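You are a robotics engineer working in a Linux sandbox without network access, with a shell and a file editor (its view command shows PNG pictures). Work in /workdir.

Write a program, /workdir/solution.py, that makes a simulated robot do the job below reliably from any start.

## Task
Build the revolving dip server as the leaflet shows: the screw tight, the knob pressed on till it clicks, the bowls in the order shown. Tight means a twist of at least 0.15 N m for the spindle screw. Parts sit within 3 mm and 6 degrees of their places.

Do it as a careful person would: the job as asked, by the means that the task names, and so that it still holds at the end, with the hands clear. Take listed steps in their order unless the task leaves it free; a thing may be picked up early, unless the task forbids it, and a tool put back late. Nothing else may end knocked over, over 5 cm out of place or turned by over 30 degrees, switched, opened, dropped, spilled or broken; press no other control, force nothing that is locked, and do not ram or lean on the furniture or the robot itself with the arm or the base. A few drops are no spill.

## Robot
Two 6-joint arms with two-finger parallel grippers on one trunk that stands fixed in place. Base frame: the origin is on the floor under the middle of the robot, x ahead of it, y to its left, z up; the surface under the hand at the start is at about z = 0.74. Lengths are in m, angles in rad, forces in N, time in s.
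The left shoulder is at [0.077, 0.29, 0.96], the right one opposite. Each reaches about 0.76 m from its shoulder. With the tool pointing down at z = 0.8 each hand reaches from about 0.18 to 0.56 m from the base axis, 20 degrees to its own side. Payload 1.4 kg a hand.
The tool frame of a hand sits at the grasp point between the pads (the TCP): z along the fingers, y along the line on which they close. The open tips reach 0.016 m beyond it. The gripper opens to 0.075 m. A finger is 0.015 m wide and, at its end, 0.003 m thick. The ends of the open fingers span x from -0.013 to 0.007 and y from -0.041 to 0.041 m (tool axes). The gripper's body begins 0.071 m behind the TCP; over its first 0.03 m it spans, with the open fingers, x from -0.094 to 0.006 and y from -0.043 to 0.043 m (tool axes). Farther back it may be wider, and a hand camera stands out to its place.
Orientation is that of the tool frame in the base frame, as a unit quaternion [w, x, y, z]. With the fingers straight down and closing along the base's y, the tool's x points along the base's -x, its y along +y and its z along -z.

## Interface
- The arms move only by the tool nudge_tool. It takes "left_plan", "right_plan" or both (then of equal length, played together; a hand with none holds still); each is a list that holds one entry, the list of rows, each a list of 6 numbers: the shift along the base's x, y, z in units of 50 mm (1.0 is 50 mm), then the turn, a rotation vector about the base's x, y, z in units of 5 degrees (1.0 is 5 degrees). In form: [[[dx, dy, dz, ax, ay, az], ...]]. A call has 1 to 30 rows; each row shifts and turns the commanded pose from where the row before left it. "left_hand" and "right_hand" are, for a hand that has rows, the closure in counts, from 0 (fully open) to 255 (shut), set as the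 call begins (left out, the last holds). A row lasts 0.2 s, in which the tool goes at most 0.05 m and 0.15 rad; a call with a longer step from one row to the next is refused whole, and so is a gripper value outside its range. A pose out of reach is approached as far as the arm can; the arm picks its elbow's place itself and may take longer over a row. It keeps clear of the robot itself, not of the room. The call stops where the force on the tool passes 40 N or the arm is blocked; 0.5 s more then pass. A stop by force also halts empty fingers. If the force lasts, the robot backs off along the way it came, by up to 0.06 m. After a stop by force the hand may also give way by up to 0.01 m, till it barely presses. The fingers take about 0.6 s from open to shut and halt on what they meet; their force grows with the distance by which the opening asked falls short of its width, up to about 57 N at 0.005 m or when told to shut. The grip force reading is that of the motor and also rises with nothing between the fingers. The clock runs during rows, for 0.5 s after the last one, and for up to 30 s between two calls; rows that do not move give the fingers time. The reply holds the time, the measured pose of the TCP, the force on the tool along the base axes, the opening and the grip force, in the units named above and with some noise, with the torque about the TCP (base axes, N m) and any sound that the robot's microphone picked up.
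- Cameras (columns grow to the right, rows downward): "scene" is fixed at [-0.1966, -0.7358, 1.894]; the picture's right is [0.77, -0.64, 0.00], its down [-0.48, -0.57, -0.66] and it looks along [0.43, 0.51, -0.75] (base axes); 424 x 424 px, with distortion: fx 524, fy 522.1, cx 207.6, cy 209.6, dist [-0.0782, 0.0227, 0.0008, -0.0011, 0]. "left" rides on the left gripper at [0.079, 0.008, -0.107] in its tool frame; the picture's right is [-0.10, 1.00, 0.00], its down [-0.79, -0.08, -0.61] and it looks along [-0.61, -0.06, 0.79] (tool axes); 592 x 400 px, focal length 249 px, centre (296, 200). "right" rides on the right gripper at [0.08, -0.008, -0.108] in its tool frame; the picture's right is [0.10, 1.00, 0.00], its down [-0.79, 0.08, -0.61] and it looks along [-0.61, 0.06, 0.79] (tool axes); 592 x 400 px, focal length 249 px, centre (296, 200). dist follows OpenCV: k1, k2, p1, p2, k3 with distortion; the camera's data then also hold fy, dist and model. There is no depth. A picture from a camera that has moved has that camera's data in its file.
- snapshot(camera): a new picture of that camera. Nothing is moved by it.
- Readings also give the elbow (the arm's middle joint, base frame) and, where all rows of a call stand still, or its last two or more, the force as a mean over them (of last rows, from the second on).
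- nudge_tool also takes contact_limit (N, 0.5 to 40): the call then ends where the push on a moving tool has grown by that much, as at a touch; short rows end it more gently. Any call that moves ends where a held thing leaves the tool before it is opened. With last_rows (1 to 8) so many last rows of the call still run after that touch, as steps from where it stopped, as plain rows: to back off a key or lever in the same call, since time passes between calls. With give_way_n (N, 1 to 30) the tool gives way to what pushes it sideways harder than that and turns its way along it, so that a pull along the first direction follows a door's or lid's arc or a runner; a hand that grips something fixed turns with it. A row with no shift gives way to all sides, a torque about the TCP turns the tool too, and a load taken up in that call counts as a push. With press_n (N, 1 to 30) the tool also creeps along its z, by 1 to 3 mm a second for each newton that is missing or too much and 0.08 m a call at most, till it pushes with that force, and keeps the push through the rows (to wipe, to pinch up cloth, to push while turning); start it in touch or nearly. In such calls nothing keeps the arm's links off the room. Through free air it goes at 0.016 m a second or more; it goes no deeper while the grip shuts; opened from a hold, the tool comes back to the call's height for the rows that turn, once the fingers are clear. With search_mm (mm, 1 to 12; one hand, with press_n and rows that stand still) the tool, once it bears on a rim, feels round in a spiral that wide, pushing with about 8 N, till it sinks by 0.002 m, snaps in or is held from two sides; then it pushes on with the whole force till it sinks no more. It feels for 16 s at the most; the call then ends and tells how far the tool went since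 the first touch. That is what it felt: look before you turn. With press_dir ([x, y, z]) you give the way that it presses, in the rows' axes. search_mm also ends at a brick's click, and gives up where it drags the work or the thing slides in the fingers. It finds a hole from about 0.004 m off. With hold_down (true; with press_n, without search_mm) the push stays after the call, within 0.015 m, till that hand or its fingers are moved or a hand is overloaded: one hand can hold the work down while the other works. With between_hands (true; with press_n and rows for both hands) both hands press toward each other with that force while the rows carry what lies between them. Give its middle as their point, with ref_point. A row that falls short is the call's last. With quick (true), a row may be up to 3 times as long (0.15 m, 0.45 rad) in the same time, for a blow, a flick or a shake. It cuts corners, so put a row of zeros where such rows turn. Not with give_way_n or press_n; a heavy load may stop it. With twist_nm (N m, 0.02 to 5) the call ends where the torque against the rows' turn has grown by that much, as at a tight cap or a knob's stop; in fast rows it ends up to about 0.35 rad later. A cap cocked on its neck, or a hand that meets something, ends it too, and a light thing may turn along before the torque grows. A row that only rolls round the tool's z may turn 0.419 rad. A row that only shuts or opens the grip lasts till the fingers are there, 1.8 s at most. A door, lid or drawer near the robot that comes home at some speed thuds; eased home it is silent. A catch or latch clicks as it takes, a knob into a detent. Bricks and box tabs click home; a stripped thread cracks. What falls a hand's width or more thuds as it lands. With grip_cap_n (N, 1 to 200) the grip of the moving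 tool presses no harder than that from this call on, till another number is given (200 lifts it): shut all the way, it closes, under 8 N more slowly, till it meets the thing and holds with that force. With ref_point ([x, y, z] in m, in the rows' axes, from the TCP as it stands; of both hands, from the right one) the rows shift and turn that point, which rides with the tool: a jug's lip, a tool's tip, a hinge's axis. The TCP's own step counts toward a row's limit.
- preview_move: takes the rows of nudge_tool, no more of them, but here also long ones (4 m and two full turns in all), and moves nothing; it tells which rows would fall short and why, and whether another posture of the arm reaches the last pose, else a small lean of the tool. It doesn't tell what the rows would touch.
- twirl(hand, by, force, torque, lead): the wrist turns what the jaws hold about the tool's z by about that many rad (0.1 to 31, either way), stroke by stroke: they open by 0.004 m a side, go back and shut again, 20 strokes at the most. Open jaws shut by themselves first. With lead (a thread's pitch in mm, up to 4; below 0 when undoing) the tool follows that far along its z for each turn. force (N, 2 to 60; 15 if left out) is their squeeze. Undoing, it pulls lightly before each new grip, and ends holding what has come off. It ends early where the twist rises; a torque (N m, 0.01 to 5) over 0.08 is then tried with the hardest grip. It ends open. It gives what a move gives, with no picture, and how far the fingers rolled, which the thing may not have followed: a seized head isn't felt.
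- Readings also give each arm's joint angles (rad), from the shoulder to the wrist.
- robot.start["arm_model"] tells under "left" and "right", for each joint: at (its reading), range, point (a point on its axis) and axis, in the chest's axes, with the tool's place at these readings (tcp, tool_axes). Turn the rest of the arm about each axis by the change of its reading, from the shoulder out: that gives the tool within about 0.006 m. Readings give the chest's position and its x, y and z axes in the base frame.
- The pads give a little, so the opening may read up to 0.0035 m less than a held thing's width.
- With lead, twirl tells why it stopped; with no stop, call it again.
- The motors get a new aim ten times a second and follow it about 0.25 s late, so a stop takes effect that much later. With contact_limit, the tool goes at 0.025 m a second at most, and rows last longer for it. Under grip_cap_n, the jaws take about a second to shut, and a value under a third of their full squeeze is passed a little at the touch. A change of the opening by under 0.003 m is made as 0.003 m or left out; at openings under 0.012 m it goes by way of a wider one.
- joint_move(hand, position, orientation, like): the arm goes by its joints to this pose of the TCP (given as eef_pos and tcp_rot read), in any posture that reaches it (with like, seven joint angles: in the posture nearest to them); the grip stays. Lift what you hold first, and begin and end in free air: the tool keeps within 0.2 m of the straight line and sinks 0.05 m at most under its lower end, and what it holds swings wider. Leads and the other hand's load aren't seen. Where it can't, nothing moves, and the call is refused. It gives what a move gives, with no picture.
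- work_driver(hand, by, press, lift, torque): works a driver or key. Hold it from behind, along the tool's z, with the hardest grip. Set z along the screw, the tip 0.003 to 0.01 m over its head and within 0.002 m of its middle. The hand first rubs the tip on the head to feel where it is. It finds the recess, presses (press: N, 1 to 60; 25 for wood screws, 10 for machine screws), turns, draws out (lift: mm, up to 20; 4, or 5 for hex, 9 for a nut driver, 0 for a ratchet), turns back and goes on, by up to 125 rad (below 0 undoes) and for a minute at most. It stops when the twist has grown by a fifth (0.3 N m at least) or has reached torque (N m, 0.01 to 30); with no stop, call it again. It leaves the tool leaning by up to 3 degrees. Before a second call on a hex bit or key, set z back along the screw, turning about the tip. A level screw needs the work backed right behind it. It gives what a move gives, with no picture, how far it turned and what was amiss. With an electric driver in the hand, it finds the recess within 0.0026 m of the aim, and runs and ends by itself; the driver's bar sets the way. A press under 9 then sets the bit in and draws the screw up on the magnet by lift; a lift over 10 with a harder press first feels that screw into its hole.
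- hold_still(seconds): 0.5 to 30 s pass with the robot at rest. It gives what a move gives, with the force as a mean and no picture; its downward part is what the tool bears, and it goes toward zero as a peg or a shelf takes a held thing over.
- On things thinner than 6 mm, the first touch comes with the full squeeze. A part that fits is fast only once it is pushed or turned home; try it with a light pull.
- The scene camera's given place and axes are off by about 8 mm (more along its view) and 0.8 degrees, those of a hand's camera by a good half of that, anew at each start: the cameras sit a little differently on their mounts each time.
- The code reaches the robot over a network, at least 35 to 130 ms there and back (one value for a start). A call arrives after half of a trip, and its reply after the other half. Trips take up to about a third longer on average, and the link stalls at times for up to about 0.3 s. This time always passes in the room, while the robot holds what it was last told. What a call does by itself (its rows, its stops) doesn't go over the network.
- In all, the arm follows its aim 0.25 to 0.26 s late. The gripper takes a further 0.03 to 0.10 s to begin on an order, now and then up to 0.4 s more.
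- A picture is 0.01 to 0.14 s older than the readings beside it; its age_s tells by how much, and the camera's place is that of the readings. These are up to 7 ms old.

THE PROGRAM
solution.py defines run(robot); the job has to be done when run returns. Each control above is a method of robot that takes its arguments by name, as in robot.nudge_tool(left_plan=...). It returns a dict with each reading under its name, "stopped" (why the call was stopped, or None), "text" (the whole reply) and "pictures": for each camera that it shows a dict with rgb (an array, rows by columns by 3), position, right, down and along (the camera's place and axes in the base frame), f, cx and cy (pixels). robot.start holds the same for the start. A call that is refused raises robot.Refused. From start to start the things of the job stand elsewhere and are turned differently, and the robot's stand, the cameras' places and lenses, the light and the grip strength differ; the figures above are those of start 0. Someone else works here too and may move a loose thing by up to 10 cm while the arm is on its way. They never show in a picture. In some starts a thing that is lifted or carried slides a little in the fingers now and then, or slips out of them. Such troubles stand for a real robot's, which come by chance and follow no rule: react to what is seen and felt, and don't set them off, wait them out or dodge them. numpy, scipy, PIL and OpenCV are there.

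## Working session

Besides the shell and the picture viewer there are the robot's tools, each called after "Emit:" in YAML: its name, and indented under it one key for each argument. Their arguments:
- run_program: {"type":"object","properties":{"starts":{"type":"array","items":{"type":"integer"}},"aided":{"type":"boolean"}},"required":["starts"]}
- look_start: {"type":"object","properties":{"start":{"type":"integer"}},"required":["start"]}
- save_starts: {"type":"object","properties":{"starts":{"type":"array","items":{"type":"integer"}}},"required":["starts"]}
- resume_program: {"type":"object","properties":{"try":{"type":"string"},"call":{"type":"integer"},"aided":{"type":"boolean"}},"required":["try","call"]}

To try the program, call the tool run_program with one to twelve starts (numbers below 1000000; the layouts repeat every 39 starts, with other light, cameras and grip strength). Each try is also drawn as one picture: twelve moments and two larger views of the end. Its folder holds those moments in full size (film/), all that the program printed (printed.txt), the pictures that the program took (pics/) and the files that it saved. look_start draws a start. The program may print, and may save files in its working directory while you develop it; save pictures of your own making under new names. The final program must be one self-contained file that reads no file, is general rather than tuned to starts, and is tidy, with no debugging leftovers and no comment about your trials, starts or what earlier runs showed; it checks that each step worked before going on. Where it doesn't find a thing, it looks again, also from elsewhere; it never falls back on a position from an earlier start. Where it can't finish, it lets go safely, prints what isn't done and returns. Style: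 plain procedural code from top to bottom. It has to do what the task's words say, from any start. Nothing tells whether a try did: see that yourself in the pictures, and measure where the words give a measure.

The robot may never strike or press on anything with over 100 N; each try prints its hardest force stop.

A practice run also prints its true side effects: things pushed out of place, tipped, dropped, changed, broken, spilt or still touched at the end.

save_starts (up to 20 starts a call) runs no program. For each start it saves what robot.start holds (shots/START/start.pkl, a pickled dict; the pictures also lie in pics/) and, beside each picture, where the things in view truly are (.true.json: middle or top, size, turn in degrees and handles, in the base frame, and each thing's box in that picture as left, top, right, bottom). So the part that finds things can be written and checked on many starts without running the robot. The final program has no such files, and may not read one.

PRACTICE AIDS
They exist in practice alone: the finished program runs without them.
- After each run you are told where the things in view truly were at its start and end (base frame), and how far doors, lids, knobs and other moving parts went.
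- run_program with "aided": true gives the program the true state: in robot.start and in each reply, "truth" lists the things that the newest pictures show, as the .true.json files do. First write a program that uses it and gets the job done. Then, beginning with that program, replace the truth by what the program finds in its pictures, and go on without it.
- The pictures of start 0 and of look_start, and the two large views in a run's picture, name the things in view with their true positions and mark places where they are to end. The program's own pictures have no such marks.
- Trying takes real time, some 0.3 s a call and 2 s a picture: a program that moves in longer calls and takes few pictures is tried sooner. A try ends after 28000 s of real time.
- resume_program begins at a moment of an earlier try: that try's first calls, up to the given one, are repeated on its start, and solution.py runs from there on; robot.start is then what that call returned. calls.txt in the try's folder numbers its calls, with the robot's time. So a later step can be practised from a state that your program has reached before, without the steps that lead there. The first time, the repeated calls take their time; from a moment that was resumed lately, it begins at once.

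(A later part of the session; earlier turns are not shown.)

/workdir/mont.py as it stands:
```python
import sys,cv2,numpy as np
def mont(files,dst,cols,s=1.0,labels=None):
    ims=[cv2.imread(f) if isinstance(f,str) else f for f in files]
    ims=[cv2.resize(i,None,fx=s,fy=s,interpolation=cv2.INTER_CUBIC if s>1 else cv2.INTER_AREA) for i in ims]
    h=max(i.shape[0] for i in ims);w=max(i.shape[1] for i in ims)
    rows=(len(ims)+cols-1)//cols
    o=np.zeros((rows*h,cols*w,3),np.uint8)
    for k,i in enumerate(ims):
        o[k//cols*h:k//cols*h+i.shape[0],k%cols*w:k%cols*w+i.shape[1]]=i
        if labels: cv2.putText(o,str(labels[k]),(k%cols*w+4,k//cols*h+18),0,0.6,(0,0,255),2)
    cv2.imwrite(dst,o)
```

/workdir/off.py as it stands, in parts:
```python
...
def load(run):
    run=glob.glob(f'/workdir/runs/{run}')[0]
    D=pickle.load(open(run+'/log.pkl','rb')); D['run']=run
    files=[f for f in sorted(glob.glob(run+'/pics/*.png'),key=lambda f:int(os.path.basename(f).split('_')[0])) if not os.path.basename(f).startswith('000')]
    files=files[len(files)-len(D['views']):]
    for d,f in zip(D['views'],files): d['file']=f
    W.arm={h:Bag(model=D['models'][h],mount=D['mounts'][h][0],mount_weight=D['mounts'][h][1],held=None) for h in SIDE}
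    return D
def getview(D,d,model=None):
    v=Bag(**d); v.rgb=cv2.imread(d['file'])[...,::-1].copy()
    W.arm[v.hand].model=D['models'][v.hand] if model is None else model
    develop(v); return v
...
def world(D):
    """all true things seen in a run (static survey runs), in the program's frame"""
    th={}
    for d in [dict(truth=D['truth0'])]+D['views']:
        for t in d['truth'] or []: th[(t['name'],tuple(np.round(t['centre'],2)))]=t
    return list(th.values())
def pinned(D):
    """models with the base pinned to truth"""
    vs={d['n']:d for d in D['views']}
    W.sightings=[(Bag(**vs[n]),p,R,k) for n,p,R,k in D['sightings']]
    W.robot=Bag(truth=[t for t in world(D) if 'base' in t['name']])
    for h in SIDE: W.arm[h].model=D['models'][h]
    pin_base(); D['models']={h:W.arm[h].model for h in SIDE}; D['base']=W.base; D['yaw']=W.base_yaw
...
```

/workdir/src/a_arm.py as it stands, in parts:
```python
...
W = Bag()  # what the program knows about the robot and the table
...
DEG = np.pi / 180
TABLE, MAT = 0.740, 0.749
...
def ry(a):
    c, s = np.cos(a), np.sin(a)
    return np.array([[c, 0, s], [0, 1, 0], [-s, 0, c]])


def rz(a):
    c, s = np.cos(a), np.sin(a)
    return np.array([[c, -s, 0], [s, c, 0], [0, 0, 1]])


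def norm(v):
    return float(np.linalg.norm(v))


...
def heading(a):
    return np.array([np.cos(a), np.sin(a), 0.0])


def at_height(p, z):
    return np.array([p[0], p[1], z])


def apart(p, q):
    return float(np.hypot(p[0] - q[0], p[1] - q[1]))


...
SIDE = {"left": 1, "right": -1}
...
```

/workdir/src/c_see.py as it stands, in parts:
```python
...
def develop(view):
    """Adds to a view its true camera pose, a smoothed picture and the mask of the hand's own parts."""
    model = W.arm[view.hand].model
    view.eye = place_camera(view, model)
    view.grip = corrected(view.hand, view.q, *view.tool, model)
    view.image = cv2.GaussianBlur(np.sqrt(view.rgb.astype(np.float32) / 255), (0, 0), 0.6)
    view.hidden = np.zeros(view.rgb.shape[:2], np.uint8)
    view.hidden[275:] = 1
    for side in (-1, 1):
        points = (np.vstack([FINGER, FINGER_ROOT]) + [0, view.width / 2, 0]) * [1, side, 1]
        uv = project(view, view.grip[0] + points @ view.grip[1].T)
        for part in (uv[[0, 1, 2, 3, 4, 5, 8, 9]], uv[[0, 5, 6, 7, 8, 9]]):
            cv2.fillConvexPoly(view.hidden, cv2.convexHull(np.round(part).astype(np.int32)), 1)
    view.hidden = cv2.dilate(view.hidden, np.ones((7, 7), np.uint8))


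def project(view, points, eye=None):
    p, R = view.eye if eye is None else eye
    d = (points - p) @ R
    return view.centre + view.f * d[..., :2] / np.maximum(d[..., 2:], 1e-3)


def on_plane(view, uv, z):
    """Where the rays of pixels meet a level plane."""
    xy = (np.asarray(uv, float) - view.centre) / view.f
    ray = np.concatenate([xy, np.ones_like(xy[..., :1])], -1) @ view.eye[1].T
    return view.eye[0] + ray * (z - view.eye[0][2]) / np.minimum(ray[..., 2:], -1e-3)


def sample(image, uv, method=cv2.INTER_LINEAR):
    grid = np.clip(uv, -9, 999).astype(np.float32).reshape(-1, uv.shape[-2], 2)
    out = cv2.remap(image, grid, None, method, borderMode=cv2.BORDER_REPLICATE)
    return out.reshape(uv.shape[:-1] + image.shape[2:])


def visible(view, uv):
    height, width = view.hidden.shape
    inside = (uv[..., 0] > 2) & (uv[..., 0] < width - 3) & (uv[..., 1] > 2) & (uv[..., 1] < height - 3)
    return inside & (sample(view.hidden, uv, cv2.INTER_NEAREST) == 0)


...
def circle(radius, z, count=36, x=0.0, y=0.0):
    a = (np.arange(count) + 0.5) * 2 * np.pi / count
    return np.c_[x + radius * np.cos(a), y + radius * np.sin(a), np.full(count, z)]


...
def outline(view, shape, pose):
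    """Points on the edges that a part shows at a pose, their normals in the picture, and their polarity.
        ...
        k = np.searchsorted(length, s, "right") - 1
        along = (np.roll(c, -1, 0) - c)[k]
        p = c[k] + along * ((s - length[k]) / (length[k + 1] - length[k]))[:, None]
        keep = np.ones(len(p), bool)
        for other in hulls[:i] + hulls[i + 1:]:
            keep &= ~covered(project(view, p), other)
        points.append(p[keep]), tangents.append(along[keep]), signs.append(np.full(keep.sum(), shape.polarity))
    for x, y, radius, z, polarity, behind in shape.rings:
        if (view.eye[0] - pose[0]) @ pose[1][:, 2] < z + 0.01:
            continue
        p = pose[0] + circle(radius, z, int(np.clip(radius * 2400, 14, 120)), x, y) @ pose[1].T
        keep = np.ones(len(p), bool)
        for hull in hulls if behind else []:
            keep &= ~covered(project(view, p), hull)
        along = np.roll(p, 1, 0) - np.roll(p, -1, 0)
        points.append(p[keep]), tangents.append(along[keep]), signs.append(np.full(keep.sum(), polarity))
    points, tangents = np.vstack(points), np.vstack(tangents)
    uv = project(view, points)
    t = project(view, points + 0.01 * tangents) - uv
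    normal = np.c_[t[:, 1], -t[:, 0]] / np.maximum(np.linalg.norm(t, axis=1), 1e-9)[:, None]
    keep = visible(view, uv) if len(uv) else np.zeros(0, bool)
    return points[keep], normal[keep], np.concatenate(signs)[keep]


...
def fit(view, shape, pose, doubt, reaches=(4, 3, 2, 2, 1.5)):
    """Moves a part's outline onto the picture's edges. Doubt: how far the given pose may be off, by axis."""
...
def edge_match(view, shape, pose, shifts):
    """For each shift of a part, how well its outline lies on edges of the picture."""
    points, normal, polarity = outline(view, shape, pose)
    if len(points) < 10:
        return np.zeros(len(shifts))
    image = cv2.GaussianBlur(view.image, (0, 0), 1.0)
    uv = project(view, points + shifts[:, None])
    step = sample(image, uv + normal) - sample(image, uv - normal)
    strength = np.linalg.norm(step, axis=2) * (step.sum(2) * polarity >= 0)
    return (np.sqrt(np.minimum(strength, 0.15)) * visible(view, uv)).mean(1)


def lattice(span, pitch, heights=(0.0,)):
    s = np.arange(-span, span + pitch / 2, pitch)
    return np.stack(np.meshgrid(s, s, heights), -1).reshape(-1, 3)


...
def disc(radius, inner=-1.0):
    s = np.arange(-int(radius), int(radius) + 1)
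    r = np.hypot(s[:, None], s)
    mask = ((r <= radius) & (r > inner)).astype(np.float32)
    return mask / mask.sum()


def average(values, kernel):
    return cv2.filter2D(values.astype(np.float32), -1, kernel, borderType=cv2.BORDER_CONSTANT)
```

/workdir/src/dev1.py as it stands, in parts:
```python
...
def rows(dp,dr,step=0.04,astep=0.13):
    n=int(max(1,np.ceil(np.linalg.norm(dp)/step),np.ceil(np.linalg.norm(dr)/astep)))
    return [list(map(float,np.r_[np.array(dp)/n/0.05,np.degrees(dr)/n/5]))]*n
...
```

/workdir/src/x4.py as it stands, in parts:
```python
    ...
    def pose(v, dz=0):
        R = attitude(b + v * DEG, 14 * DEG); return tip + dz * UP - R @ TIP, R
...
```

View /workdir/v/a.png

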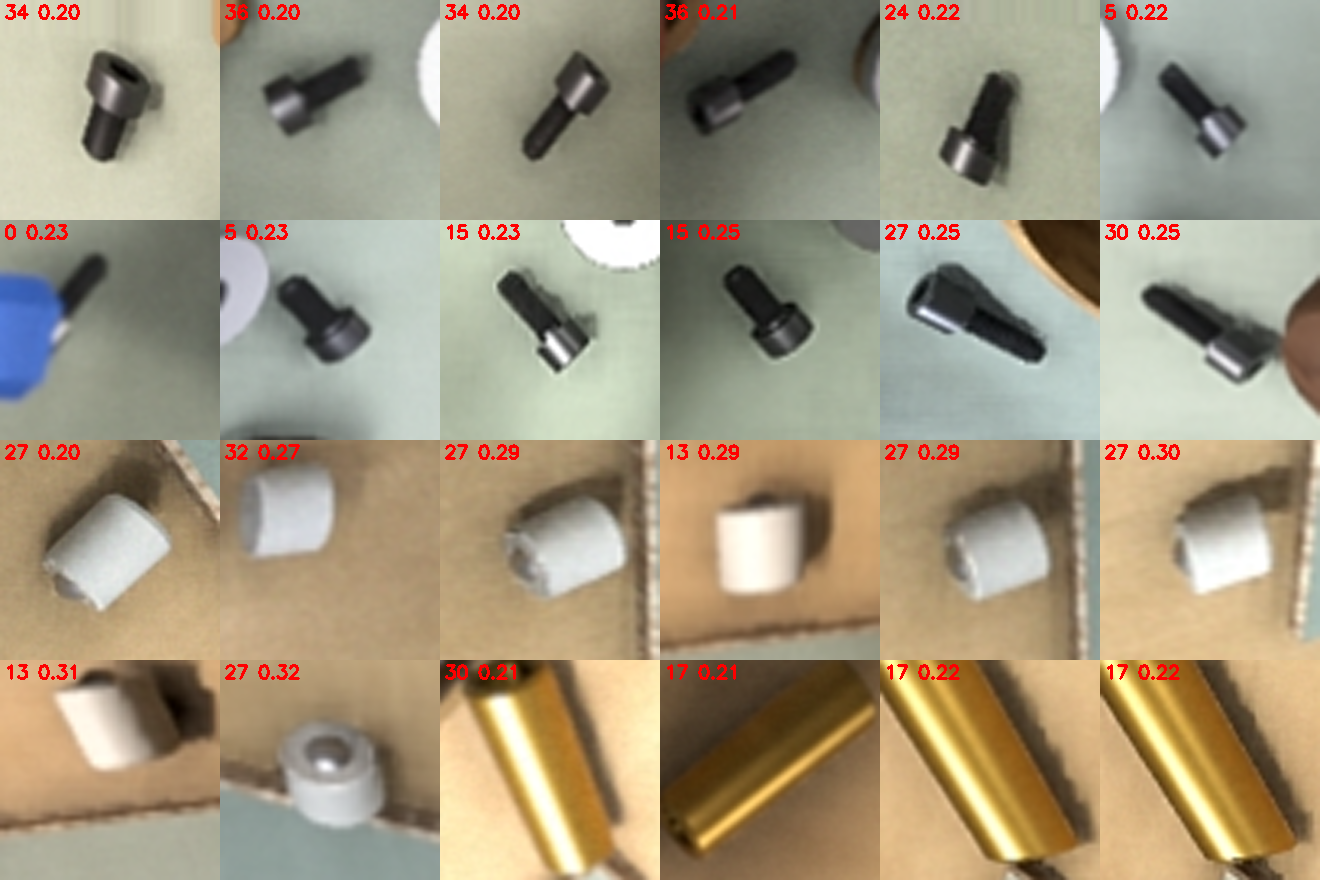

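```bash
cd /workdir && python3 -c "
import pickle,numpy as np
np.set_printoptions(precision=3,suppress=True)
o=[a for a in pickle.load(open('v/col.pkl','rb')) if a[0]=='board']
K=sorted({a[1:3] for a in o})
for i in (4,5):
  S=np.array([np.std([a[i] for a in o if a[1:3]==k],0) for k in K]); M=np.array([np.mean([a[i] for a in o if a[1:3]==k],0) for k in K]); print(S.mean(0),S.max(0),M.min(0),M.max(0))
A=np.array([a[4] for a in o]);B=np.array([a[5] for a in o])
for X in (A,B): print('s',np.percentile((X[:,0]+X[:,1])/2,[0,2,50,98,100]),'t',np.percentile((X[:,0]-X[:,1])/2,[0,2,50,98,100]))
"; cat src/x4.py | head -90
```

```text
[0.002 0.004 0.087] [0.009 0.01  0.208] [-0.099 -0.149  4.996] [-0.003 -0.017  5.357]
[0.01  0.009 0.071] [0.03  0.018 0.14 ] [ 0.129 -0.375  5.097] [ 0.237 -0.224  5.321]
s [-0.107 -0.096 -0.063 -0.046 -0.045] t [-0.037 -0.034  0.03   0.066  0.069]
s [-0.1   -0.089 -0.056 -0.037 -0.002] t [0.169 0.183 0.245 0.292 0.304]
TIP = np.array([.0005, 0, .0157])
JOINT_LOW[2] = .8
def travel(hand, p, R, floor):
    way = arc(hand, tool_pose(hand), (p, R), floor)
    return follow(hand, way[:1] + way + way[-1:] + [(p, R)])
def stance(hand, tip, tilt0=0, up=0.02, veers=(0, 30, -30, 60, -60)):
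    b = bearing(hand, tip)
    for tilt in np.arange(tilt0, 50, 2.5) * DEG:
        for veer in veers:
            R = attitude(b + veer * DEG, tilt); p = tip - R @ TIP
            if min(slack(hand, p, R), slack(hand, p + up * UP, R)) > 0: return R
RUN_UP = np.array([.022, .04, .04, -.08, -.025, 0])
def approach(hand, p, R, steps=(1, 1, .65, .3, 0, 0)):
    arm = W.arm[hand]; q = motor_angles(hand, p, R); last = arm.command; rows = []
    if not hasattr(arm, 'lag'): arm.lag = np.array([3, 14, 5, -7, -5, 0]) / 1000
    for s in steps:
        goal = forward(hand, q + arm.lag - s * RUN_UP); rows += rows_to(last, goal, .04); last = goal
    send(hand, rows)
    e = q - inverse(hand, *read_pose(hand)); arm.lag = arm.lag + e * [1, 1, 1, 1, 1, 0] * getattr(W, 'gain', 1)
    return rz(bearing(hand, p)).T @ (p - tool_pose(hand)[0]) * 1e3
def sink(hand, depth, pace=.003, **k):
    n = int(np.ceil(depth / pace)); return send(hand, [np.r_[0, 0, -depth / n, 0, 0, 0]] * n, **k)
def nearest(name, p): return min(true(name), key=lambda t: norm(np.array(t['centre']) - p))
def brief(t): return (t['name'], t['centre'], t['tilt'], t['foot_top_z'])
def foot(t): return at_height(t['centre'], t['foot_top_z'][0])
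def move_part(h, name, c, grip, seat, rise, w, cap=25, entry=None, search=False, press=0, floor=.875, veers=(0, 30, -30, 60, -60), hover=.004, over=.003):
    entry = seat[2] if entry is None else entry
    Ra, Rb = stance(h, c + grip * UP, veers=veers), stance(h, at_height(seat, entry) + grip * UP)
    tilt = max(angles_of(Ra)[1], angles_of(Rb)[1]) / DEG
    Ra, Rb = stance(h, c + grip * UP, tilt, veers=veers), stance(h, at_height(seat, entry) + grip * UP, tilt)
    note('----', name, 'tilt', tilt)
    p = c + grip * UP - Ra @ TIP
    send(h, still(1), w); travel(h, pulled_in(h, p + rise * UP, Ra), Ra, .885); note(approach(h, p + (rise - .01) * UP, Ra)); W.tag = 'pre ' + name; look(h)
    t = nearest(name, c); c = at_height(t['centre'], c[2]); p = c + grip * UP - Ra @ TIP
    note(approach(h, p + (rise - .01) * UP, Ra)); sink(h, tool_pose(h)[0][2] - p[2], .006); note('grasp error', (tool_pose(h)[0] - p) * 1e3)
    send(h, still(4), 0, grip_cap_n=cap); st(h, 'shut'); g = tool_pose(h)
    rel = g[1].T @ (c - g[0]); rel[1] = 0
    slide(h, p + .035 * UP, Ra, .008); st(h, 'lifted'); W.tag = 'held ' + name; look(h)
    aim = at_height(seat, entry) - Rb @ rel
    travel(h, aim + .035 * UP, Rb, floor + grip)
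    for k, z in enumerate((.014, hover, hover)):
        e = approach(h, aim + z * UP, Rb); W.tag = 'hover ' + name; look(h); t = nearest(name, aim)
        note(e, brief(t)); aim = tool_pose(h)[0] + at_height(seat, entry) - foot(t)
    st(h, 'hover')
    sink(h, tool_pose(h)[0][2] - aim[2] + min(entry - seat[2], .006) + over); st(h, 'entered'); note('depth', (aim - tool_pose(h)[0]) * 1e3)
    if search and aim[2] - tool_pose(h)[0][2] < .003: send(h, still(5), press_n=8, search_mm=4, press_dir=[0, 0, -1]); st(h, 'searched')
    elif entry - seat[2] > .006: sink(h, entry - seat[2] - .006); st(h, 'lowered')
    if press: send(h, still(12), press_n=press, press_dir=[0, 0, -1]); st(h, 'pressed')
    W.tag = 'down ' + name; look(h); note(brief(nearest(name, aim)), 'aim', aim * 1e3)
    return Rb
def leave(h, name, w, R):
    p = tool_pose(h)[0]
    send(h, still(2), w); slide(h, pulled_in(h, p + .05 * UP, R), R, .012); W.tag = 'after ' + name; look(h); note(brief(nearest(name, p)), brief(true('base')[0]) if true('base') else '')
    if true('base'): W.base = at_height(true('base')[0]['centre'], TABLE)
def away(h):
    R = attitude(0, 5 * DEG); travel(h, np.array([.27, .37 * SIDE[h], .96]), R, .92)
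STATE = b'\x80\x04\x95\xe2\x06\x00\x00\x00\x00\x00\x00}\x94(\x8c\x03arm\x94}\x94(\x8c\x04left\x94}\x94(\x8c\x07command\x94\x8c\x16numpy._core.multiarray\x94\x8c\x0c_reconstruct\x94\x93\x94\x8c\x05numpy\x94\x8c\x07ndarray\x94\x93\x94K\x00\x85\x94C\x01b\x94\x87\x94R\x94(K\x01K\x03\x85\x94h\t\x8c\x05dtype\x94\x93\x94\x8c\x02f8\x94\x89\x88\x87\x94R\x94(K\x03\x8c\x01<\x94NNNJ\xff\xff\xff\xffJ\xff\xff\xff\xffK\x00t\x94b\x89C\x18\xfa|D\x8b.~\xd1?\xb1\x06\xc6&j\xe7\xd7?J\x84\xbf\xb9c\xca\xee?\x94t\x94bh\x08h\x0bK\x00\x85\x94h\r\x87\x94R\x94(K\x01K\x03K\x03\x86\x94h\x15\x89CH0\xf2\xae\x8f\xba\xea\xef\xbf\n1-\x18\nf\xa0?\xe0\xd00\xff@\x83\xb0?r\xbc\xa3\x9dU\x93\xa0?m\x02\xde%\xa1\xfb\xef?E\x9fR*\xfc\xb0q?j\xab$\xbd\xeew\xb0\xbf\xd8\xa6HA\xe12z?VA\xf2"\xdd\xee\xef\xbf\x94t\x94b\x86\x94\x8c\x05model\x94h\x08h\x0bK\x00\x85\x94h\r\x87\x94R\x94(K\x01K\x10\x85\x94h\x15\x89C\x80\xc1e\xb7 \xf9\xa1f?n\xe8\xd0\xa7\x91\xad\x9a\xbfq-;\xd8;\xb3\xa2?\x1d>\xc8#q\xe4\x98\xbf}\x89\r\xc3d\xd4\x85\xbf\xe5i6#\xd8\xc9\x9e?\x9b\x0c\x9ci\r8\x86?\xbf\xae\xe8\xbb\xe0\xf1`\xbfz 5\x7fa\x06y?G\x82\x88[\xbaG@\xbf\xf0u\xaf5\x14!a\xbf\xa2\xb9\xb2\xd5d\x19??\x8c\xe3\xe9\xb61\nt?}IW\xa5\xef\n`\xbf\x8f\xe2\xba6{\x11r?\xef\x86kp\xac\xe4e?\x94t\x94b\x8c\x05mount\x94h\x08h\x0bK\x00\x85\x94h\r\x87\x94R\x94(K\x01K\x06\x85\x94h\x15\x89C0!o\xdc\rrRa\xbfv\xfb\x80.{\xed\x12?\xafv\x8d\xb21\xa7s?\xb4\xca\x0f\x1f\x7f\xe3n\xbf\x9d\x98\xa9\x8eD\x05u?\x00\'\xdb1\xc4qB?\x94t\x94b\x8c\x0cmount_weight\x94h\x08h\x0bK\x00\x85\x94h\r\x87\x94R\x94(K\x01K\x06K\x06\x86\x94h\x15\x88B \x01\x00\x00\x84M{\x93\xbd\xaf\xdc@\x00\x00\x00\x00\x00\x00\x00\x00\x00\x00\x00\x00\x00\x00\x00\x00\x00\x00\x00\x00\x00\x00\x00\x00\x00\x00\x00\x00\x00\x00\x00\x00\x00\x00\x00\x00\x00\x00\x00\x00s\x04\xf3\x8aJ\xc7b@Y!,r\x06 \xe3@\x00\x00\x00\x00\x00\x00\x00\x00\x00\x00\x00\x00\x00\x00\x00\x00\x00\x00\x00\x00\x00\x00\x00\x00\x00\x00\x00\x00\x00\x00\x00\x00O3D\x97\xec\x7f\xc0@\xa0xx\x10UG\x9d@L\x12g3WD\xbd@\x00\x00\x00\x00\x00\x00\x00\x00\x00\x00\x00\x00\x00\x00\x00\x00\x00\x00\x00\x00\x00\x00\x00\x00\xd1\x02\x81\xads\xc9A\xc0X\xcc\xeb\xc7C\xdd\xab\xc0\xe6\xba\x9fZ\xd7\'Y\xc0\x96\x16R>F\xfd\x90@\x00\x00\x00\x00\x00\x00\x00\x00\x00\x00\x00\x00\x00\x00\x00\x00X)\xfc_I\x88\xa8@\x021\x16\x9aT\xaed@xG\xab\x8e\xcb\xd6\x81@\x04\x97W\x91\xf6>+\xc0\t6M\xde}\xc3\x81@\x00\x00\x00\x00\x00\x00\x00\x00\xf9\xef\xec\xd9\xfe\xd6v@\xfc\xf9\xbey\x98\\\xb1\xc0\xc4T\x0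1EHnA\xc0(}\x9c\x9a\x9c\x05\x86\xc0\x7f\xff\xc8\x08JK>\xc0\xf4\x93\xeeQe_x@\x94t\x94bu\x8c\x05right\x94}\x94(h\x05h\x08h\x0bK\x00\x85\x94h\r\x87\x94R\x94(K\x01K\x03\x85\x94h\x15\x89C\x18\x04\xe8\xcf\xb8\xe99\xd1?\x86\x06\xfa\x98?\xbe\xd7\xbf\x0bX_m\xa4\xd3\xee?\x94t\x94bh\x08h\x0bK\x00\x85\x94h\r\x87\x94R\x94(K\x01K\x03K\x03\x86\x94h\x15\x89CHW[\x0f\xb4&\xe7\xef\xbf\x80DO@\xbaB\xb0?\x8e\xb7\xcc\xc0\x19\x07\xa7?G\x92\xc7#Zz\xb0?\x80U\xa1\xa6\xba\xed\xef?Yi%\x95\xc2\x1a\x92?T\xa2\xf3\xbc\xc1f\xa6\xbf\x01z\xda\xc6\x99\x03\x95?\xf8\xb5\x15\xb0m\xf6\xef\xbf\x94t\x94b\x86\x94h!h\x08h\x0bK\x00\x85\x94h\r\x87\x94R\x94(K\x01K\x10\x85\x94h\x15\x89C\x80\x86\xfe\x1fl\xc7\xf6\x92?@\x01\x9f\x91UT\xa1\xbf\xe85\r\xb8\x99X\xa8?TN\xb9\xf8\xe3\xac\xa9\xbfnp\xcb\xd0l2w\xbf\xdduX+\xeb\x10\xa7?\x02yLX\x8e\xe7\x8b?\x84\xef\xbc\xb3K\xe0q\xbfMb\xf9\x91{\x90p\xbf\xd6\x8f\xd3\x1f\xf2\x1c\x80?\xfe\xf1\xb00\xd14w\xbf\x88\x8b\xb1\xd0\xeb+/?\x89\x15Pov\x06e?\xa7\xf9\xde\x87\xce v?0P\xa4s\xd2\x0e{?\xee\xd3V\x9eu\xe60\xbf\x94t\x94bh(h\x08h\x0bK\x00\x85\x94h\r\x87\x94R\x94(K\x01K\x06\x85\x94h\x15\x89C0\x8e\xa5m#\x91\x7fw\xbf\x93\xc6"m\xeeE+\xbf\xe0\xd8\xf5E\x86"e?\x02`\xf0\t\x97\xa8k?X\xc3\xd6\x8f\x8eo|?MDa\x86f\xebd\xbf\x94t\x94bh/h\x08h\x0bK\x00\x85\x94h\r\x87\x94R\x94(K\x01K\x06K\x06\x86\x94h\x15\x88B \x01\x00\x00\xd6\xc4\x16\xf6\x886\xd8@\x00\x00\x00\x00\x00\x00\x00\x00\x00\x00\x00\x00\x00\x00\x00\x00\x00\x00\x00\x00\x00\x00\x00\x00\x00\x00\x00\x00\x00\x00\x00\x00\x00\x00\x00\x00\x00\x00\x00\x00\xf2\xe8T\xa3\xc8\\\xa3\xc0\x90\xb5G\x91\xed\xc7\xe0@\x00\x00\x00\x00\x00\x00\x00\x00\x00\x00\x00\x00\x00\x00\x00\x00\x00\x00\x00\x00\x00\x00\x00\x00\x00\x00\x00\x00\x00\x00\x00\x00\xd6\xd1U\nF\xaf\xb9@\x878\xb4\x85\xba\xfe\x9d\xc0W\t\x04\x0b\x9d\xa2\xba@\x00\x00\x00\x00\x00\x00\x00\x00\x00\x00\x00\x00\x00\x00\x00\x00\x00\x00\x00\x00\x00\x00\x00\x00d\xcf\x00\xfeq\x1ce@E\x1e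]\x04\xf3l\xa9\xc0\xf2\x88\xd1"XUN@\x0e\x85\x8b\xaa\x9e\xcb\x8d@\x00\x00\x00\x00\x00\x00\x00\x00\x00\x00\x00\x00\x00\x00\x00\x00\x8c\x92\xc8C\x118\xa4@\x19\x0c=\xeeAle\xc0\xd1_Zt\xfd\x1f\x7f@N\x11/\xdb\xcdj\x1e@\xd2G\xc8h]\x85\x7f@\x00\x00\x00\x00\x00\x00\x00\x00yr\xdd}\xd0\xa5\x16@\xc1\x02\xa1\xc4J\xd2\xad\xc0T!f\xc0\x1a\xbdE@\xd2%\xa0z\x7f1\x84\xc00T\x0f\x90|\xf7C@\x107\x91\x15\x8e\xa4t@\x94t\x94buu\x8c\x04base\x94h\x08h\x0bK\x00\x85\x94h\r\x87\x94R\x94(K\x01K\x03\x85\x94h\x12\x8c\x02f8\x94\x89\x88\x87\x94R\x94(K\x03h\x16NNNJ\xff\xff\xff\xffJ\xff\xff\xff\xffK\x00t\x94b\x89C\x18\x81\x95C\x8bl\xe7\xdb?Zd;\xdfO\x8d\xa7?\xaeG\xe1z\x14\xae\xe7?\x94t\x94b\x8c\x03yaw\x94h\x06\x8c\x06scalar\x94\x93\x94h^C\x08\xf3\x00\xfa\xc3\xd6\xa1\xf4\xbf\x94\x86\x94R\x94u.'
def job(robot):
    restore(robot, STATE); h = 'left'; W.base = np.array([.437, .046, .74]); JOINT_LOW[2] = .6
    tip = at_height(W.base, .819); b = bearing(h, tip)
    def pose(v, dz=0):
        R = attitude(b + v * DEG, 14 * DEG); return tip + dz * UP - R @ TIP, R
    def yaws(): W.tag = 'x'; look(h); return [t['yaw'] for t in true('screw') + true('base')]
    W.gain = .7; approach(h, *pose(60, .014)); approach(h, *pose(60, .014)); note(yaws())
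    e = approach(h, *pose(60, .010)); sink(h, .010 - e[2] / 1000)
    send(h, still(1), 0, grip_cap_n=200)
    for tw in (.3, .3):
        p, R = tool_pose(h); t0 = W.reply['t']
        send(h, [np.r_[0, 0, 0, 0, 0, -6 * DEG]] * 15, twist_nm=tw, ref_point=[float(v) for v in R @ TIP])
        note(tw, 'turned', wrap(angles_of(tool_pose(h)[1])[0] - angles_of(R)[0]) / DEG, W.reply['t'] - t0, W.reply[h + '_wrist_torque'], yaws())
    send(h, still(1), .024); p, R = tool_pose(h); slide(h, p + .05 * UP, R); note(yaws()); away(h); JOINT_LOW[2] = .8
    h = 'right'
    R = move_part(h, 'knob', np.array([.432, -.183, .749]), .018, at_height(W.base, .794), .045, .07, cap=57, entry=.824, floor=.86)
    total = 0
    for k in range(9):
        sink(h, .005, .0025); total += .005; st(h, 'pressed %d' % k)
        if W.reply['stopped']: total = 0; break
        if W.reply[h + '_force'][2] > 32: break
    look(h); note(brief(true('knob')[0]))
    if total: send(h, [np.r_[0, 0, total / 4, 0, 0, 0]] * 4); st(h, 'unloaded')
    send(h, [np.r_[0, 0, .004, 0, 0, 0]] * 4); st(h, 'pulled'); look(h); note(brief(true('knob')[0]))
    send(h, [np.r_[0, 0, -.004, 0, 0, 0]] * 3)
    leave(h, 'knob', .07, R)
    for v in (-40, 0, 40): overlook(h, at_height(W.base, .79), .22, v * DEG)
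def run(robot): dev_run(robot, job)
```

```bash
cd /workdir && python3 - <<'E'
import re
s=open('src/c_see.py').read()
s=s.replace('''    view.hidden = np.zeros(view.rgb.shape[:2], np.uint8)
''','''    view.soft = cv2.GaussianBlur(view.image, (0, 0), 1.0)
    view.hidden = np.zeros(view.rgb.shape[:2], np.uint8)
''').replace('a smoothed picture and','smoothed pictures and')
s=s.replace('''    image = cv2.GaussianBlur(view.image, (0, 0), 1.0)
    uv = project(view, points + shifts[:, None])
    step = sample(image, uv + normal) - sample(image, uv - normal)
''','''    uv = project(view, points + shifts[:, None])
    step = sample(view.soft, uv + normal) - sample(view.soft, uv - normal)
''')
s=s.replace('''        if (view.eye[0] - pose[0]) @ pose[1][:, 2] < z + 0.01:
            continue
''','''        facing = 1 if z > 0 else -1
        if facing * ((view.eye[0] - pose[0]) @ pose[1][:, 2] - z) < 0.015:
            continue
''').replace('''        along = np.roll(p, 1, 0) - np.roll(p, -1, 0)
''','''        along = facing * (np.roll(p, 1, 0) - np.roll(p, -1, 0))
''')
open('src/c_see.py','w').write(s)
E
cat > src/e_find.py <<'E'


# ---------------------------------------------------------------- finding the parts

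def turned(bodies, rings=(), polarity=0):
    """A shape from measures in mm; its rings are centred: (radius, height, polarity, behind)."""
    return Bag(bodies=[[(r / 1000, z / 1000) for r, z in body] for body in bodies], polarity=polarity,
               rings=[(0, 0, r / 1000, z / 1000, sign, behind) for r, z, sign, behind in rings])


RECESSES = [0.080 * heading(-k * 0.4 * np.pi) for k in range(5)]
TOP_FACE = 0.0135
TOP = turned([], [(115, 1000 * TOP_FACE, 0, False), (23.9, 17.7, 0, False), (11.2, 31, 1, False)])
TOP.rings += [(p[0], p[1], 0.0214, TOP_FACE, 0, False) for p in RECESSES]

# rests: the ways a part can lie, as the lean of its axis in degrees and the height of its foot's middle
KINDS = {
    "glide": Bag(count=6, colour="white", radius=0.0109, height=0.021, rests=[(0, 0), (90, 0.0109)],
                 shape=turned([[(10.9, 0), (10.9, 16.6)]], [(5.4, 17.3, 1, False)])),
    "bush": Bag(count=1, colour="brass", radius=0.0107, height=0.0462, rests=[(0, 0), (90, 0.0107)],
                shape=turned([[(10.7, 0), (10.7, 46.2)]], [(7, 46.2, 1, False), (7, 0, 1, False)])),
    "washer": Bag(count=1, colour="white", radius=0.0148, height=0.009, rests=[(0, 0)],
                  shape=turned([[(14.8, 3), (14.8, 9)]], [(4.4, 9, 1, False)])),
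    "screw": Bag(count=1, colour="steel", radius=0.0064, height=0.026, rests=[(0, 0), (79, 0.0029), (180, 0.026)],
                 shape=turned([[(6.4, 18), (6.4, 26)], [(2.8, 0), (3.7, 1.5), (3.7, 18)]], polarity=1)),
    "knob": Bag(count=1, colour="wood", radius=0.024, height=0.0425, rests=[(0, 0)],
                shape=turned([[(23.8, 0), (23.8, 32.6), (16.7, 39), (4, 42.5)]], polarity=1)),
    "bowl": Bag(count=5, colour="wood", radius=0.027, height=0.030, rests=[(0, 0)],
                shape=turned([[(21, 4), (26.6, 22), (26.6, 30)]], [(23.1, 30, 1, False)], polarity=1)),
}
GRID_X, GRID_Y = np.arange(0.1, 0.85, 0.0025), np.arange(-0.65, 0.72, 0.0025)


def hues(view):
    """Pinkness, warmth and brightness of each pixel, as logarithms."""
    red, green, blue = np.moveaxis(np.log(cv2.GaussianBlur(view.rgb.astype(np.float32), (0, 0), 0.9) + 4), 2, 0)
    return (red + blue) / 2 - green, (red - blue) / 2, green


def learn_tint(hand, views):
    """Takes the boards' colour in this hand's camera as the measure for all other colours."""
    found = []
    for view in views:
        pink, warm, light = hues(view)
        board = (pink < -0.03) & (pink > -0.16) & (abs(warm - 0.02) < 0.1) & (light > 4.5) & (view.hidden == 0)
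        found.append(np.c_[pink[board], warm[board]])
    W.arm[hand].tint = np.median(np.vstack(found), 0)


def colours(view):
    """Masks of the pixels that have each material's colour."""
    if not hasattr(view, "masks"):
        pink, warm, light = hues(view)
        pink, warm = pink - W.arm[view.hand].tint[0], warm - W.arm[view.hand].tint[1]
        board = (abs(warm) < 0.1) & (abs(pink + 0.02) < 0.048)
        table = (abs(warm - 0.2) < 0.1) & (abs(pink - 0.002) < 0.047)
        ground = ((board | table) & (view.hidden == 0) & (light > 4.0)).astype(np.float32)
        light = light - (cv2.blur(light * ground, (71, 71)) + 0.05) / (cv2.blur(ground, (71, 71)) + 0.01)
        brass = (pink < -0.11) & (warm > 0.25)
        masks = dict(board=board & (light > -0.8), table=table & (light > -0.8), brass=brass, blue=warm < -0.22,
                     white=(abs(warm) < 0.11) & (pink > 0.028) & (light > -0.65),
                     steel=(abs(warm) < 0.11) & ((light < -0.45) | (pink > 0.03)),
                     wood=((pink > 0.05) & (warm > 0.07) | (warm > 0.29) | (light < -1.2)) & (pink > -0.14))
        view.masks = {name: mask.astype(np.float32) for name, mask in masks.items()}
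    return view.masks


def layer(view, name, z):
    """A colour mask laid out on the table's grid at a height, and where the camera sees that grid."""
    grid = np.stack(np.broadcast_arrays(GRID_X[:, None], GRID_Y[None, :], z), -1)
    uv = project(view, grid)
    seen = visible(view, uv) & (np.linalg.norm(grid - view.eye[0], axis=2) < 1.9 * (view.eye[0][2] - z))
    return sample(colours(view)[name], uv) * seen, seen


def cell(grid, points):
    """Values of a map of the table under points."""
    i = np.clip(np.round((points[..., 0] - GRID_X[0]) / 0.0025).astype(int), 0, len(GRID_X) - 1)
    j = np.clip(np.round((points[..., 1] - GRID_Y[0]) / 0.0025).astype(int), 0, len(GRID_Y) - 1)
    return grid[i, j]


def resting(kind, middle, ground, rest, yaw):
    """Pose of a part that rests on the ground with its middle over a point."""
    R = rz(yaw) @ ry(rest[0] * DEG)
    return at_height(middle - R[:, 2] * KINDS[kind].height / 2, ground + rest[1]), R


def middle_of(part):
    return part.p + part.R[:, 2] * KINDS[part.kind].height / 2


def colour_match(view, kind, pose, shifts):
    """For each shift of a part, how well its colour fills its outline and ends there."""
    shape = KINDS[kind].shape
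    points, normal, _ = outline(view, Bag(bodies=shape.bodies, rings=[], polarity=0), pose)
    if len(points) < 10:
        return np.zeros(len(shifts))
    mask = colours(view)[KINDS[kind].colour]
    uv = project(view, points + shifts[:, None])
    step = 0.5 + 0.002 * view.f / ((pose[0] - view.eye[0]) @ view.eye[1][:, 2])
    return ((sample(mask, uv - step * normal) - sample(mask, uv + step * normal)) * visible(view, uv)).mean(1)


def settle(view, kind, poses, span):
    """The best fit of a part near any of some poses; its merit tells how sure that is."""
    shape, shifts = KINDS[kind].shape, lattice(span, max(0.001, span / 5))
    match = np.array([colour_match(view, kind, pose, shifts) + 2 * edge_match(view, shape, pose, shifts) for pose in poses])
    i, j = np.unravel_index(match.argmax(), match.shape)
    found = fit(view, shape, (poses[i][0] + shifts[j], poses[i][1]), [0.003, 0.003, 0.001, 0.01, 0.01, 0.15], (3, 2, 1.5))
    found.kind, found.view = kind, view
    found.merit = (found.score + colour_match(view, kind, (found.p, found.R), np.zeros((1, 3)))[0]) / 2
    return found


def peaks(values, least, gap):
    """Places on the table's grid where values are highest within a gap."""
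    places, values = [], values.copy()
    while values.max() > least and len(places) < 14:
        i, j = np.unravel_index(values.argmax(), values.shape)
        places.append(np.array([GRID_X[i], GRID_Y[j], 0.0]))
        cv2.circle(values, (int(j), int(i)), int(gap / 0.0025), 0, -1)
    return places


def detect(view, kind, region):
    """All likely parts of a kind that a picture shows within a region of the table's grid."""
    spec, found = KINDS[kind], []
    level = MAT + (0.005 if kind == "screw" else spec.height / 2)
    mask = layer(view, spec.colour, level)[0]
    radius = spec.radius / 0.0025
    blobs = average(mask, disc(radius)) - 0.7 * average(mask, disc(2.2 * radius + 2, 1.6 * radius + 1))
    for spot in peaks(blobs * region, 0.3, 1.7 * spec.radius + 0.004):
        spot, trials = at_height(spot, level), []
        ground = float(cell(W.ground, spot))
        for rest in spec.rests:
            lift = 0.006 if kind == "washer" else 0.0
            z = middle_of(Bag(kind=kind, **dict(zip("pR", resting(kind, spot, ground + lift, rest, 0)))))[2]
            middle = on_plane(view, project(view, spot), z)
            yaws = np.arange(0, 360 if kind == "screw" else 180, 20) * DEG if 0 < rest[0] < 180 else [0]
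            trials.append(settle(view, kind, [resting(kind, middle, ground + lift, rest, a) for a in yaws], 0.004 + spec.height / 5))
        found.append(max(trials, key=lambda t: t.merit))
    return found
E
cat > det.py <<'E'
from off import *
import time
def kind_of(t): return t['name'].split()[-1]
def setup(r):
    D=load(r); pinned(D); D['T']=world(D)
    D['V']=[getview(D,d) for d in D['views'] if d['tag']=='survey']
    for h in SIDE: learn_tint(h,[v for v in D['V'] if v.hand==h])
    return D
if __name__=='__main__':
    ims=[]
    for r,k in (('017_start21',1),('017_start32',7),('017_start13',2),('017_start17',8),('017_start30',4),('017_start27',10)):
        D=setup(r); v=D['V'][min(k,len(D['V'])-1)]; M=colours(v)
        im=np.zeros(v.rgb.shape,np.uint8)
        for n,c in dict(board=(0,120,0),table=(0,90,140),wood=(0,0,255),steel=(255,0,255),white=(255,255,255),brass=(0,255,255),blue=(255,0,0)).items(): im[M[n]>0]=c
        ims+=[v.rgb[:280,:,::-1],im[:280]]
    mont(ims,'v/a.png',4,.8)
E
python3 det.py
```

```text
(no output)
```

View /workdir/v/a.png

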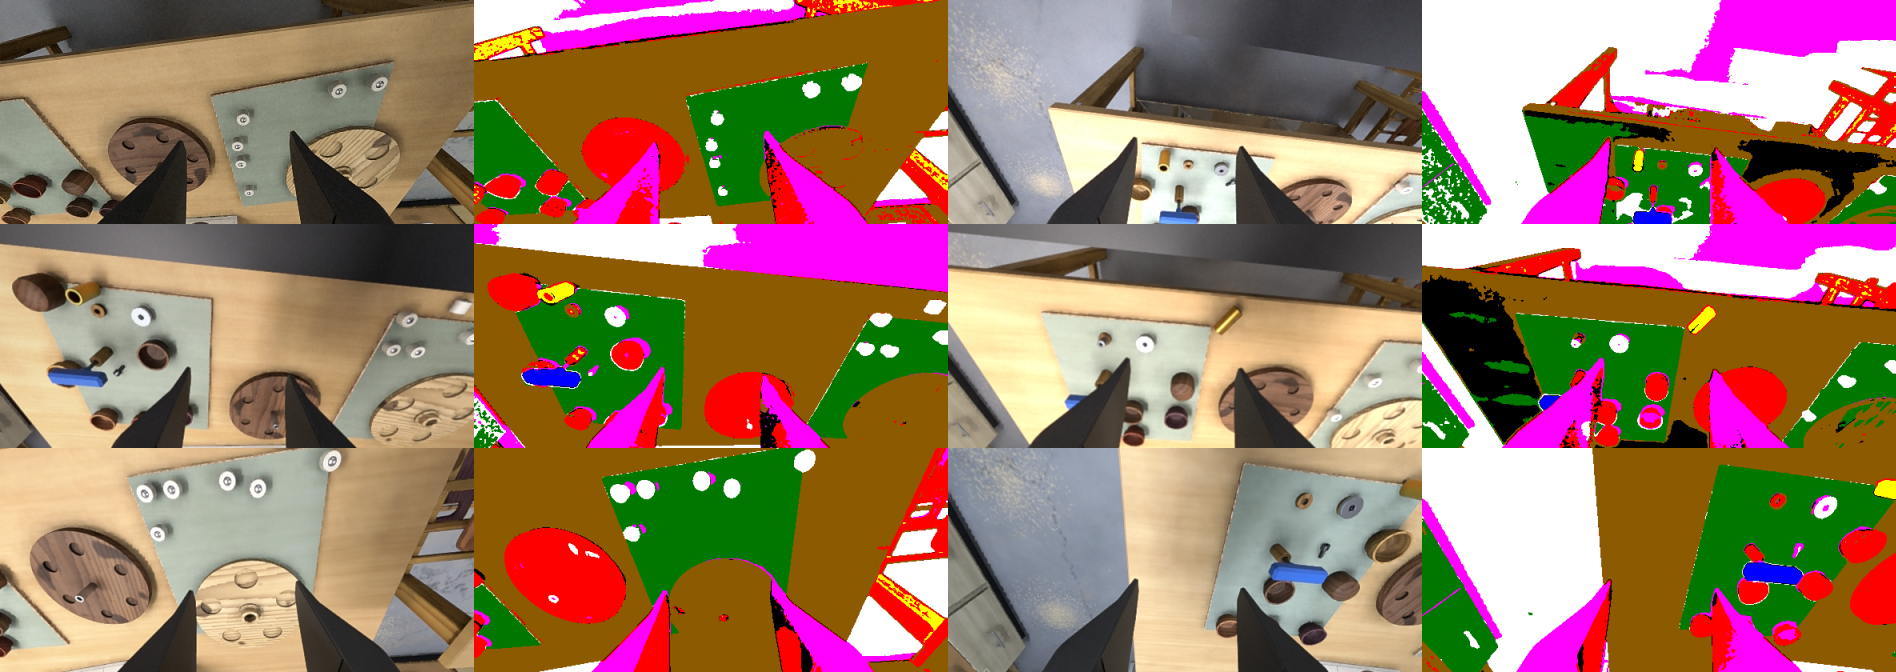

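```bash
cd /workdir && python3 - <<'E'
s=open('src/e_find.py').read()
s=s.replace('''        ground = ((board''','''        red, green, blue = np.moveaxis(cv2.blur(view.rgb, (3, 3)).astype(int), 2, 0)
        glare = np.maximum(red, green) > 246
        table = np.where(glare, (red > green - 3) & (blue < red - 30) & (blue > 130), table)
        board = np.where(glare, green > red + 3, board) & ~table
        ground = ((board''')
s=s.replace("white=(abs(warm) < 0.11) & (pink > 0.028) & (light > -0.65),","white=(abs(warm) < 0.11) & (pink > 0.028) & (light > -0.65) & ~table,")
s=s.replace("(light < -1.2)) & (pink > -0.14))","(light < -1.2)) & (pink > -0.14) & ~table)")
s+='''

def grown(mask, distance):
    """A mask of the table's grid, widened by a distance or, below zero, narrowed."""
    kernel = (disc(abs(distance) / 0.0025) > 0).astype(np.uint8)
    return (cv2.dilate if distance > 0 else cv2.erode)(mask.astype(np.uint8), kernel) > 0


def near(p, radius):
    return np.hypot(GRID_X[:, None] - p[0], GRID_Y - p[1]) < radius


def share(views, name, z):
    """In what share of the pictures each cell of the table's grid has a colour."""
    masks, seen = zip(*[layer(view, name, z) for view in views])
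    return sum(masks) / np.maximum(sum(seen), 1)


def map_table(views):
    """Maps the two boards, the bare patches and the blue key."""
    area = (abs(GRID_X[:, None] - W.base[0]) < 0.32) & (abs(GRID_Y - W.base[1]) < 0.62)
    board, table = share(views, "board", MAT), share(views, "table", TABLE)
    W.ground = np.full(board.shape, TABLE, np.float32)
    for side in (-1, 1):
        cells = grown(grown((board > 0.6) & area & (side * (GRID_Y - W.base[1]) > 0), -0.0075), 0.0075)
        count, labels, stats, _ = cv2.connectedComponentsWithStats(cells.astype(np.uint8))
        if count > 1:
            largest = labels == 1 + stats[1:, 4].argmax()
            touching = np.unique(labels[cells & grown(grown(largest, 0.06), 0.06)])
            corners = cv2.boxPoints(cv2.minAreaRect(cv2.findNonZero(np.isin(labels, touching).astype(np.uint8))))
            cv2.fillConvexPoly(W.ground, np.round(corners).astype(np.int32), MAT)
    W.bare = np.where(W.ground > TABLE + 0.001, board > 0.3, table > 0.45) & area
    W.key = grown(grown((share(views, "blue", 0.837) > 0.5) & area, -0.004), 0.008)
    W.region = grown(grown(grown(W.bare, -0.005), 0.045), -0.03) | (W.ground > TABLE + 0.001)
'''
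open('src/e_find.py','w').write(s)
E
cat > t.py <<'E'
from det import *
runs=sorted(os.path.basename(r) for r in glob.glob('runs/017*')+glob.glob('runs/008*'))
ims=[];rows=[]
for r in runs:
    D=setup(r); V=D['V']; t0=time.time(); map_table(V)
    im=np.zeros(W.bare.shape+(3,),np.uint8); im[W.region]=(60,60,60); im[W.ground>.745]=(0,0,160); im[W.bare]=(0,110,160); im[W.bare&(W.ground>.745)]=(0,140,0); im[W.key]=(255,0,0)
    ims.append(im[::-1,::-1].copy())
    for k in KINDS:
        for v in V:
            for f in detect(v,k,W.region):
                m=middle_of(f); t=min(D['T'],key=lambda t:apart(t['centre'],m)); ok=apart(t['centre'],m)<.012
                rows.append((r,k,kind_of(t) if ok else 'none',f.merit,f.score,apart(t['centre'],m),np.degrees(np.arccos(f.R[2,2].clip(-1,1))),t['tilt'],m,v.n,norm(m-v.eye[0])))
    print(r,len(V),round(time.time()-t0,1),end='; ')
pickle.dump(rows,open('v/rows.pkl','wb')); mont(ims,'v/a.png',4,.8,[r[9:] for r in runs]); print()
for k in KINDS:
    for c in sorted({x[2] for x in rows if x[1]==k}):
        A=np.array([x[3:8] for x in rows if x[1]==k and x[2]==c])
        print(k,c,len(A),np.percentile(A[:,0],[5,25,50,75,95,100]).round(2),*(['err',(np.percentile(A[:,2],[50,95])*1e3).round(1),'wrong rest',(abs(A[:,3]-A[:,4])>20).sum()] if c==k else []))
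E
python3 t.py
```

```text
008_start0 8 7.3; 008_start13 8 6.3; 008_start15 8 6.0; 008_start17 8 7.0; 008_start22 8 6.8; 008_start24 8 7.0; 008_start30 8 7.0; 008_start34 8 6.2; 008_start36 8 5.5; 008_start5 8 6.8; 017_start13 12 11.5; 017_start17 12 11.0; 017_start21 12 10.2; 017_start27 12 10.9; 017_start3 12 11.8; 017_start30 12 11.4; 017_start31 12 11.8; 017_start32 10 9.5; 
glide bowl 4 [0.31 0.35 0.38 0.43 0.51 0.52]
glide glide 230 [0.69 0.78 0.84 0.9  0.98 1.  ] err [ 4.6 10.2] wrong rest 26
glide none 1484 [0.18 0.27 0.33 0.4  0.6  1.  ]
glide screw 4 [0.34 0.34 0.35 0.37 0.39 0.4 ]
glide washer 46 [0.38 0.44 0.57 0.65 0.75 0.83]
bush bush 68 [0.4  0.58 0.72 0.84 0.96 1.  ] err [ 5.4 10.3] wrong rest 5
bush none 97 [0.26 0.33 0.4  0.5  0.66 0.92]
washer bowl 3 [0.25 0.31 0.37 0.37 0.37 0.37]
washer glide 215 [0.32 0.38 0.43 0.48 0.57 0.77]
washer none 1250 [0.1  0.16 0.23 0.3  0.43 0.87]
washer washer 42 [0.67 0.79 0.84 0.9  0.96 0.98] err [ 3.7 10.5] wrong rest 0
screw board 1 [0.59 0.59 0.59 0.59 0.59 0.59]
screw bowl 35 [0.23 0.27 0.31 0.35 0.37 0.41]
screw glide 264 [0.29 0.37 0.42 0.47 0.55 0.78]
screw none 1960 [0.2  0.32 0.39 0.48 0.63 0.98]
screw screw 43 [0.68 0.76 0.8  0.92 1.   1.  ] err [ 5.  10.1] wrong rest 3
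screw washer 43 [0.25 0.29 0.36 0.4  0.47 0.58]
knob bowl 260 [0.37 0.47 0.54 0.6  0.71 1.  ]
knob knob 43 [0.33 0.58 0.71 0.77 0.87 0.97] err [3.5 9.6] wrong rest 0
knob none 808 [0.12 0.18 0.23 0.29 0.56 0.97]
knob top 1 [0.26 0.26 0.26 0.26 0.26 0.26]
bowl bowl 268 [0.54 0.69 0.81 0.89 0.96 1.  ] err [ 4.8 10.9] wrong rest 0
bowl knob 43 [0.27 0.33 0.36 0.39 0.46 0.59]
bowl none 727 [0.1  0.16 0.2  0.25 0.78 1.  ]
```

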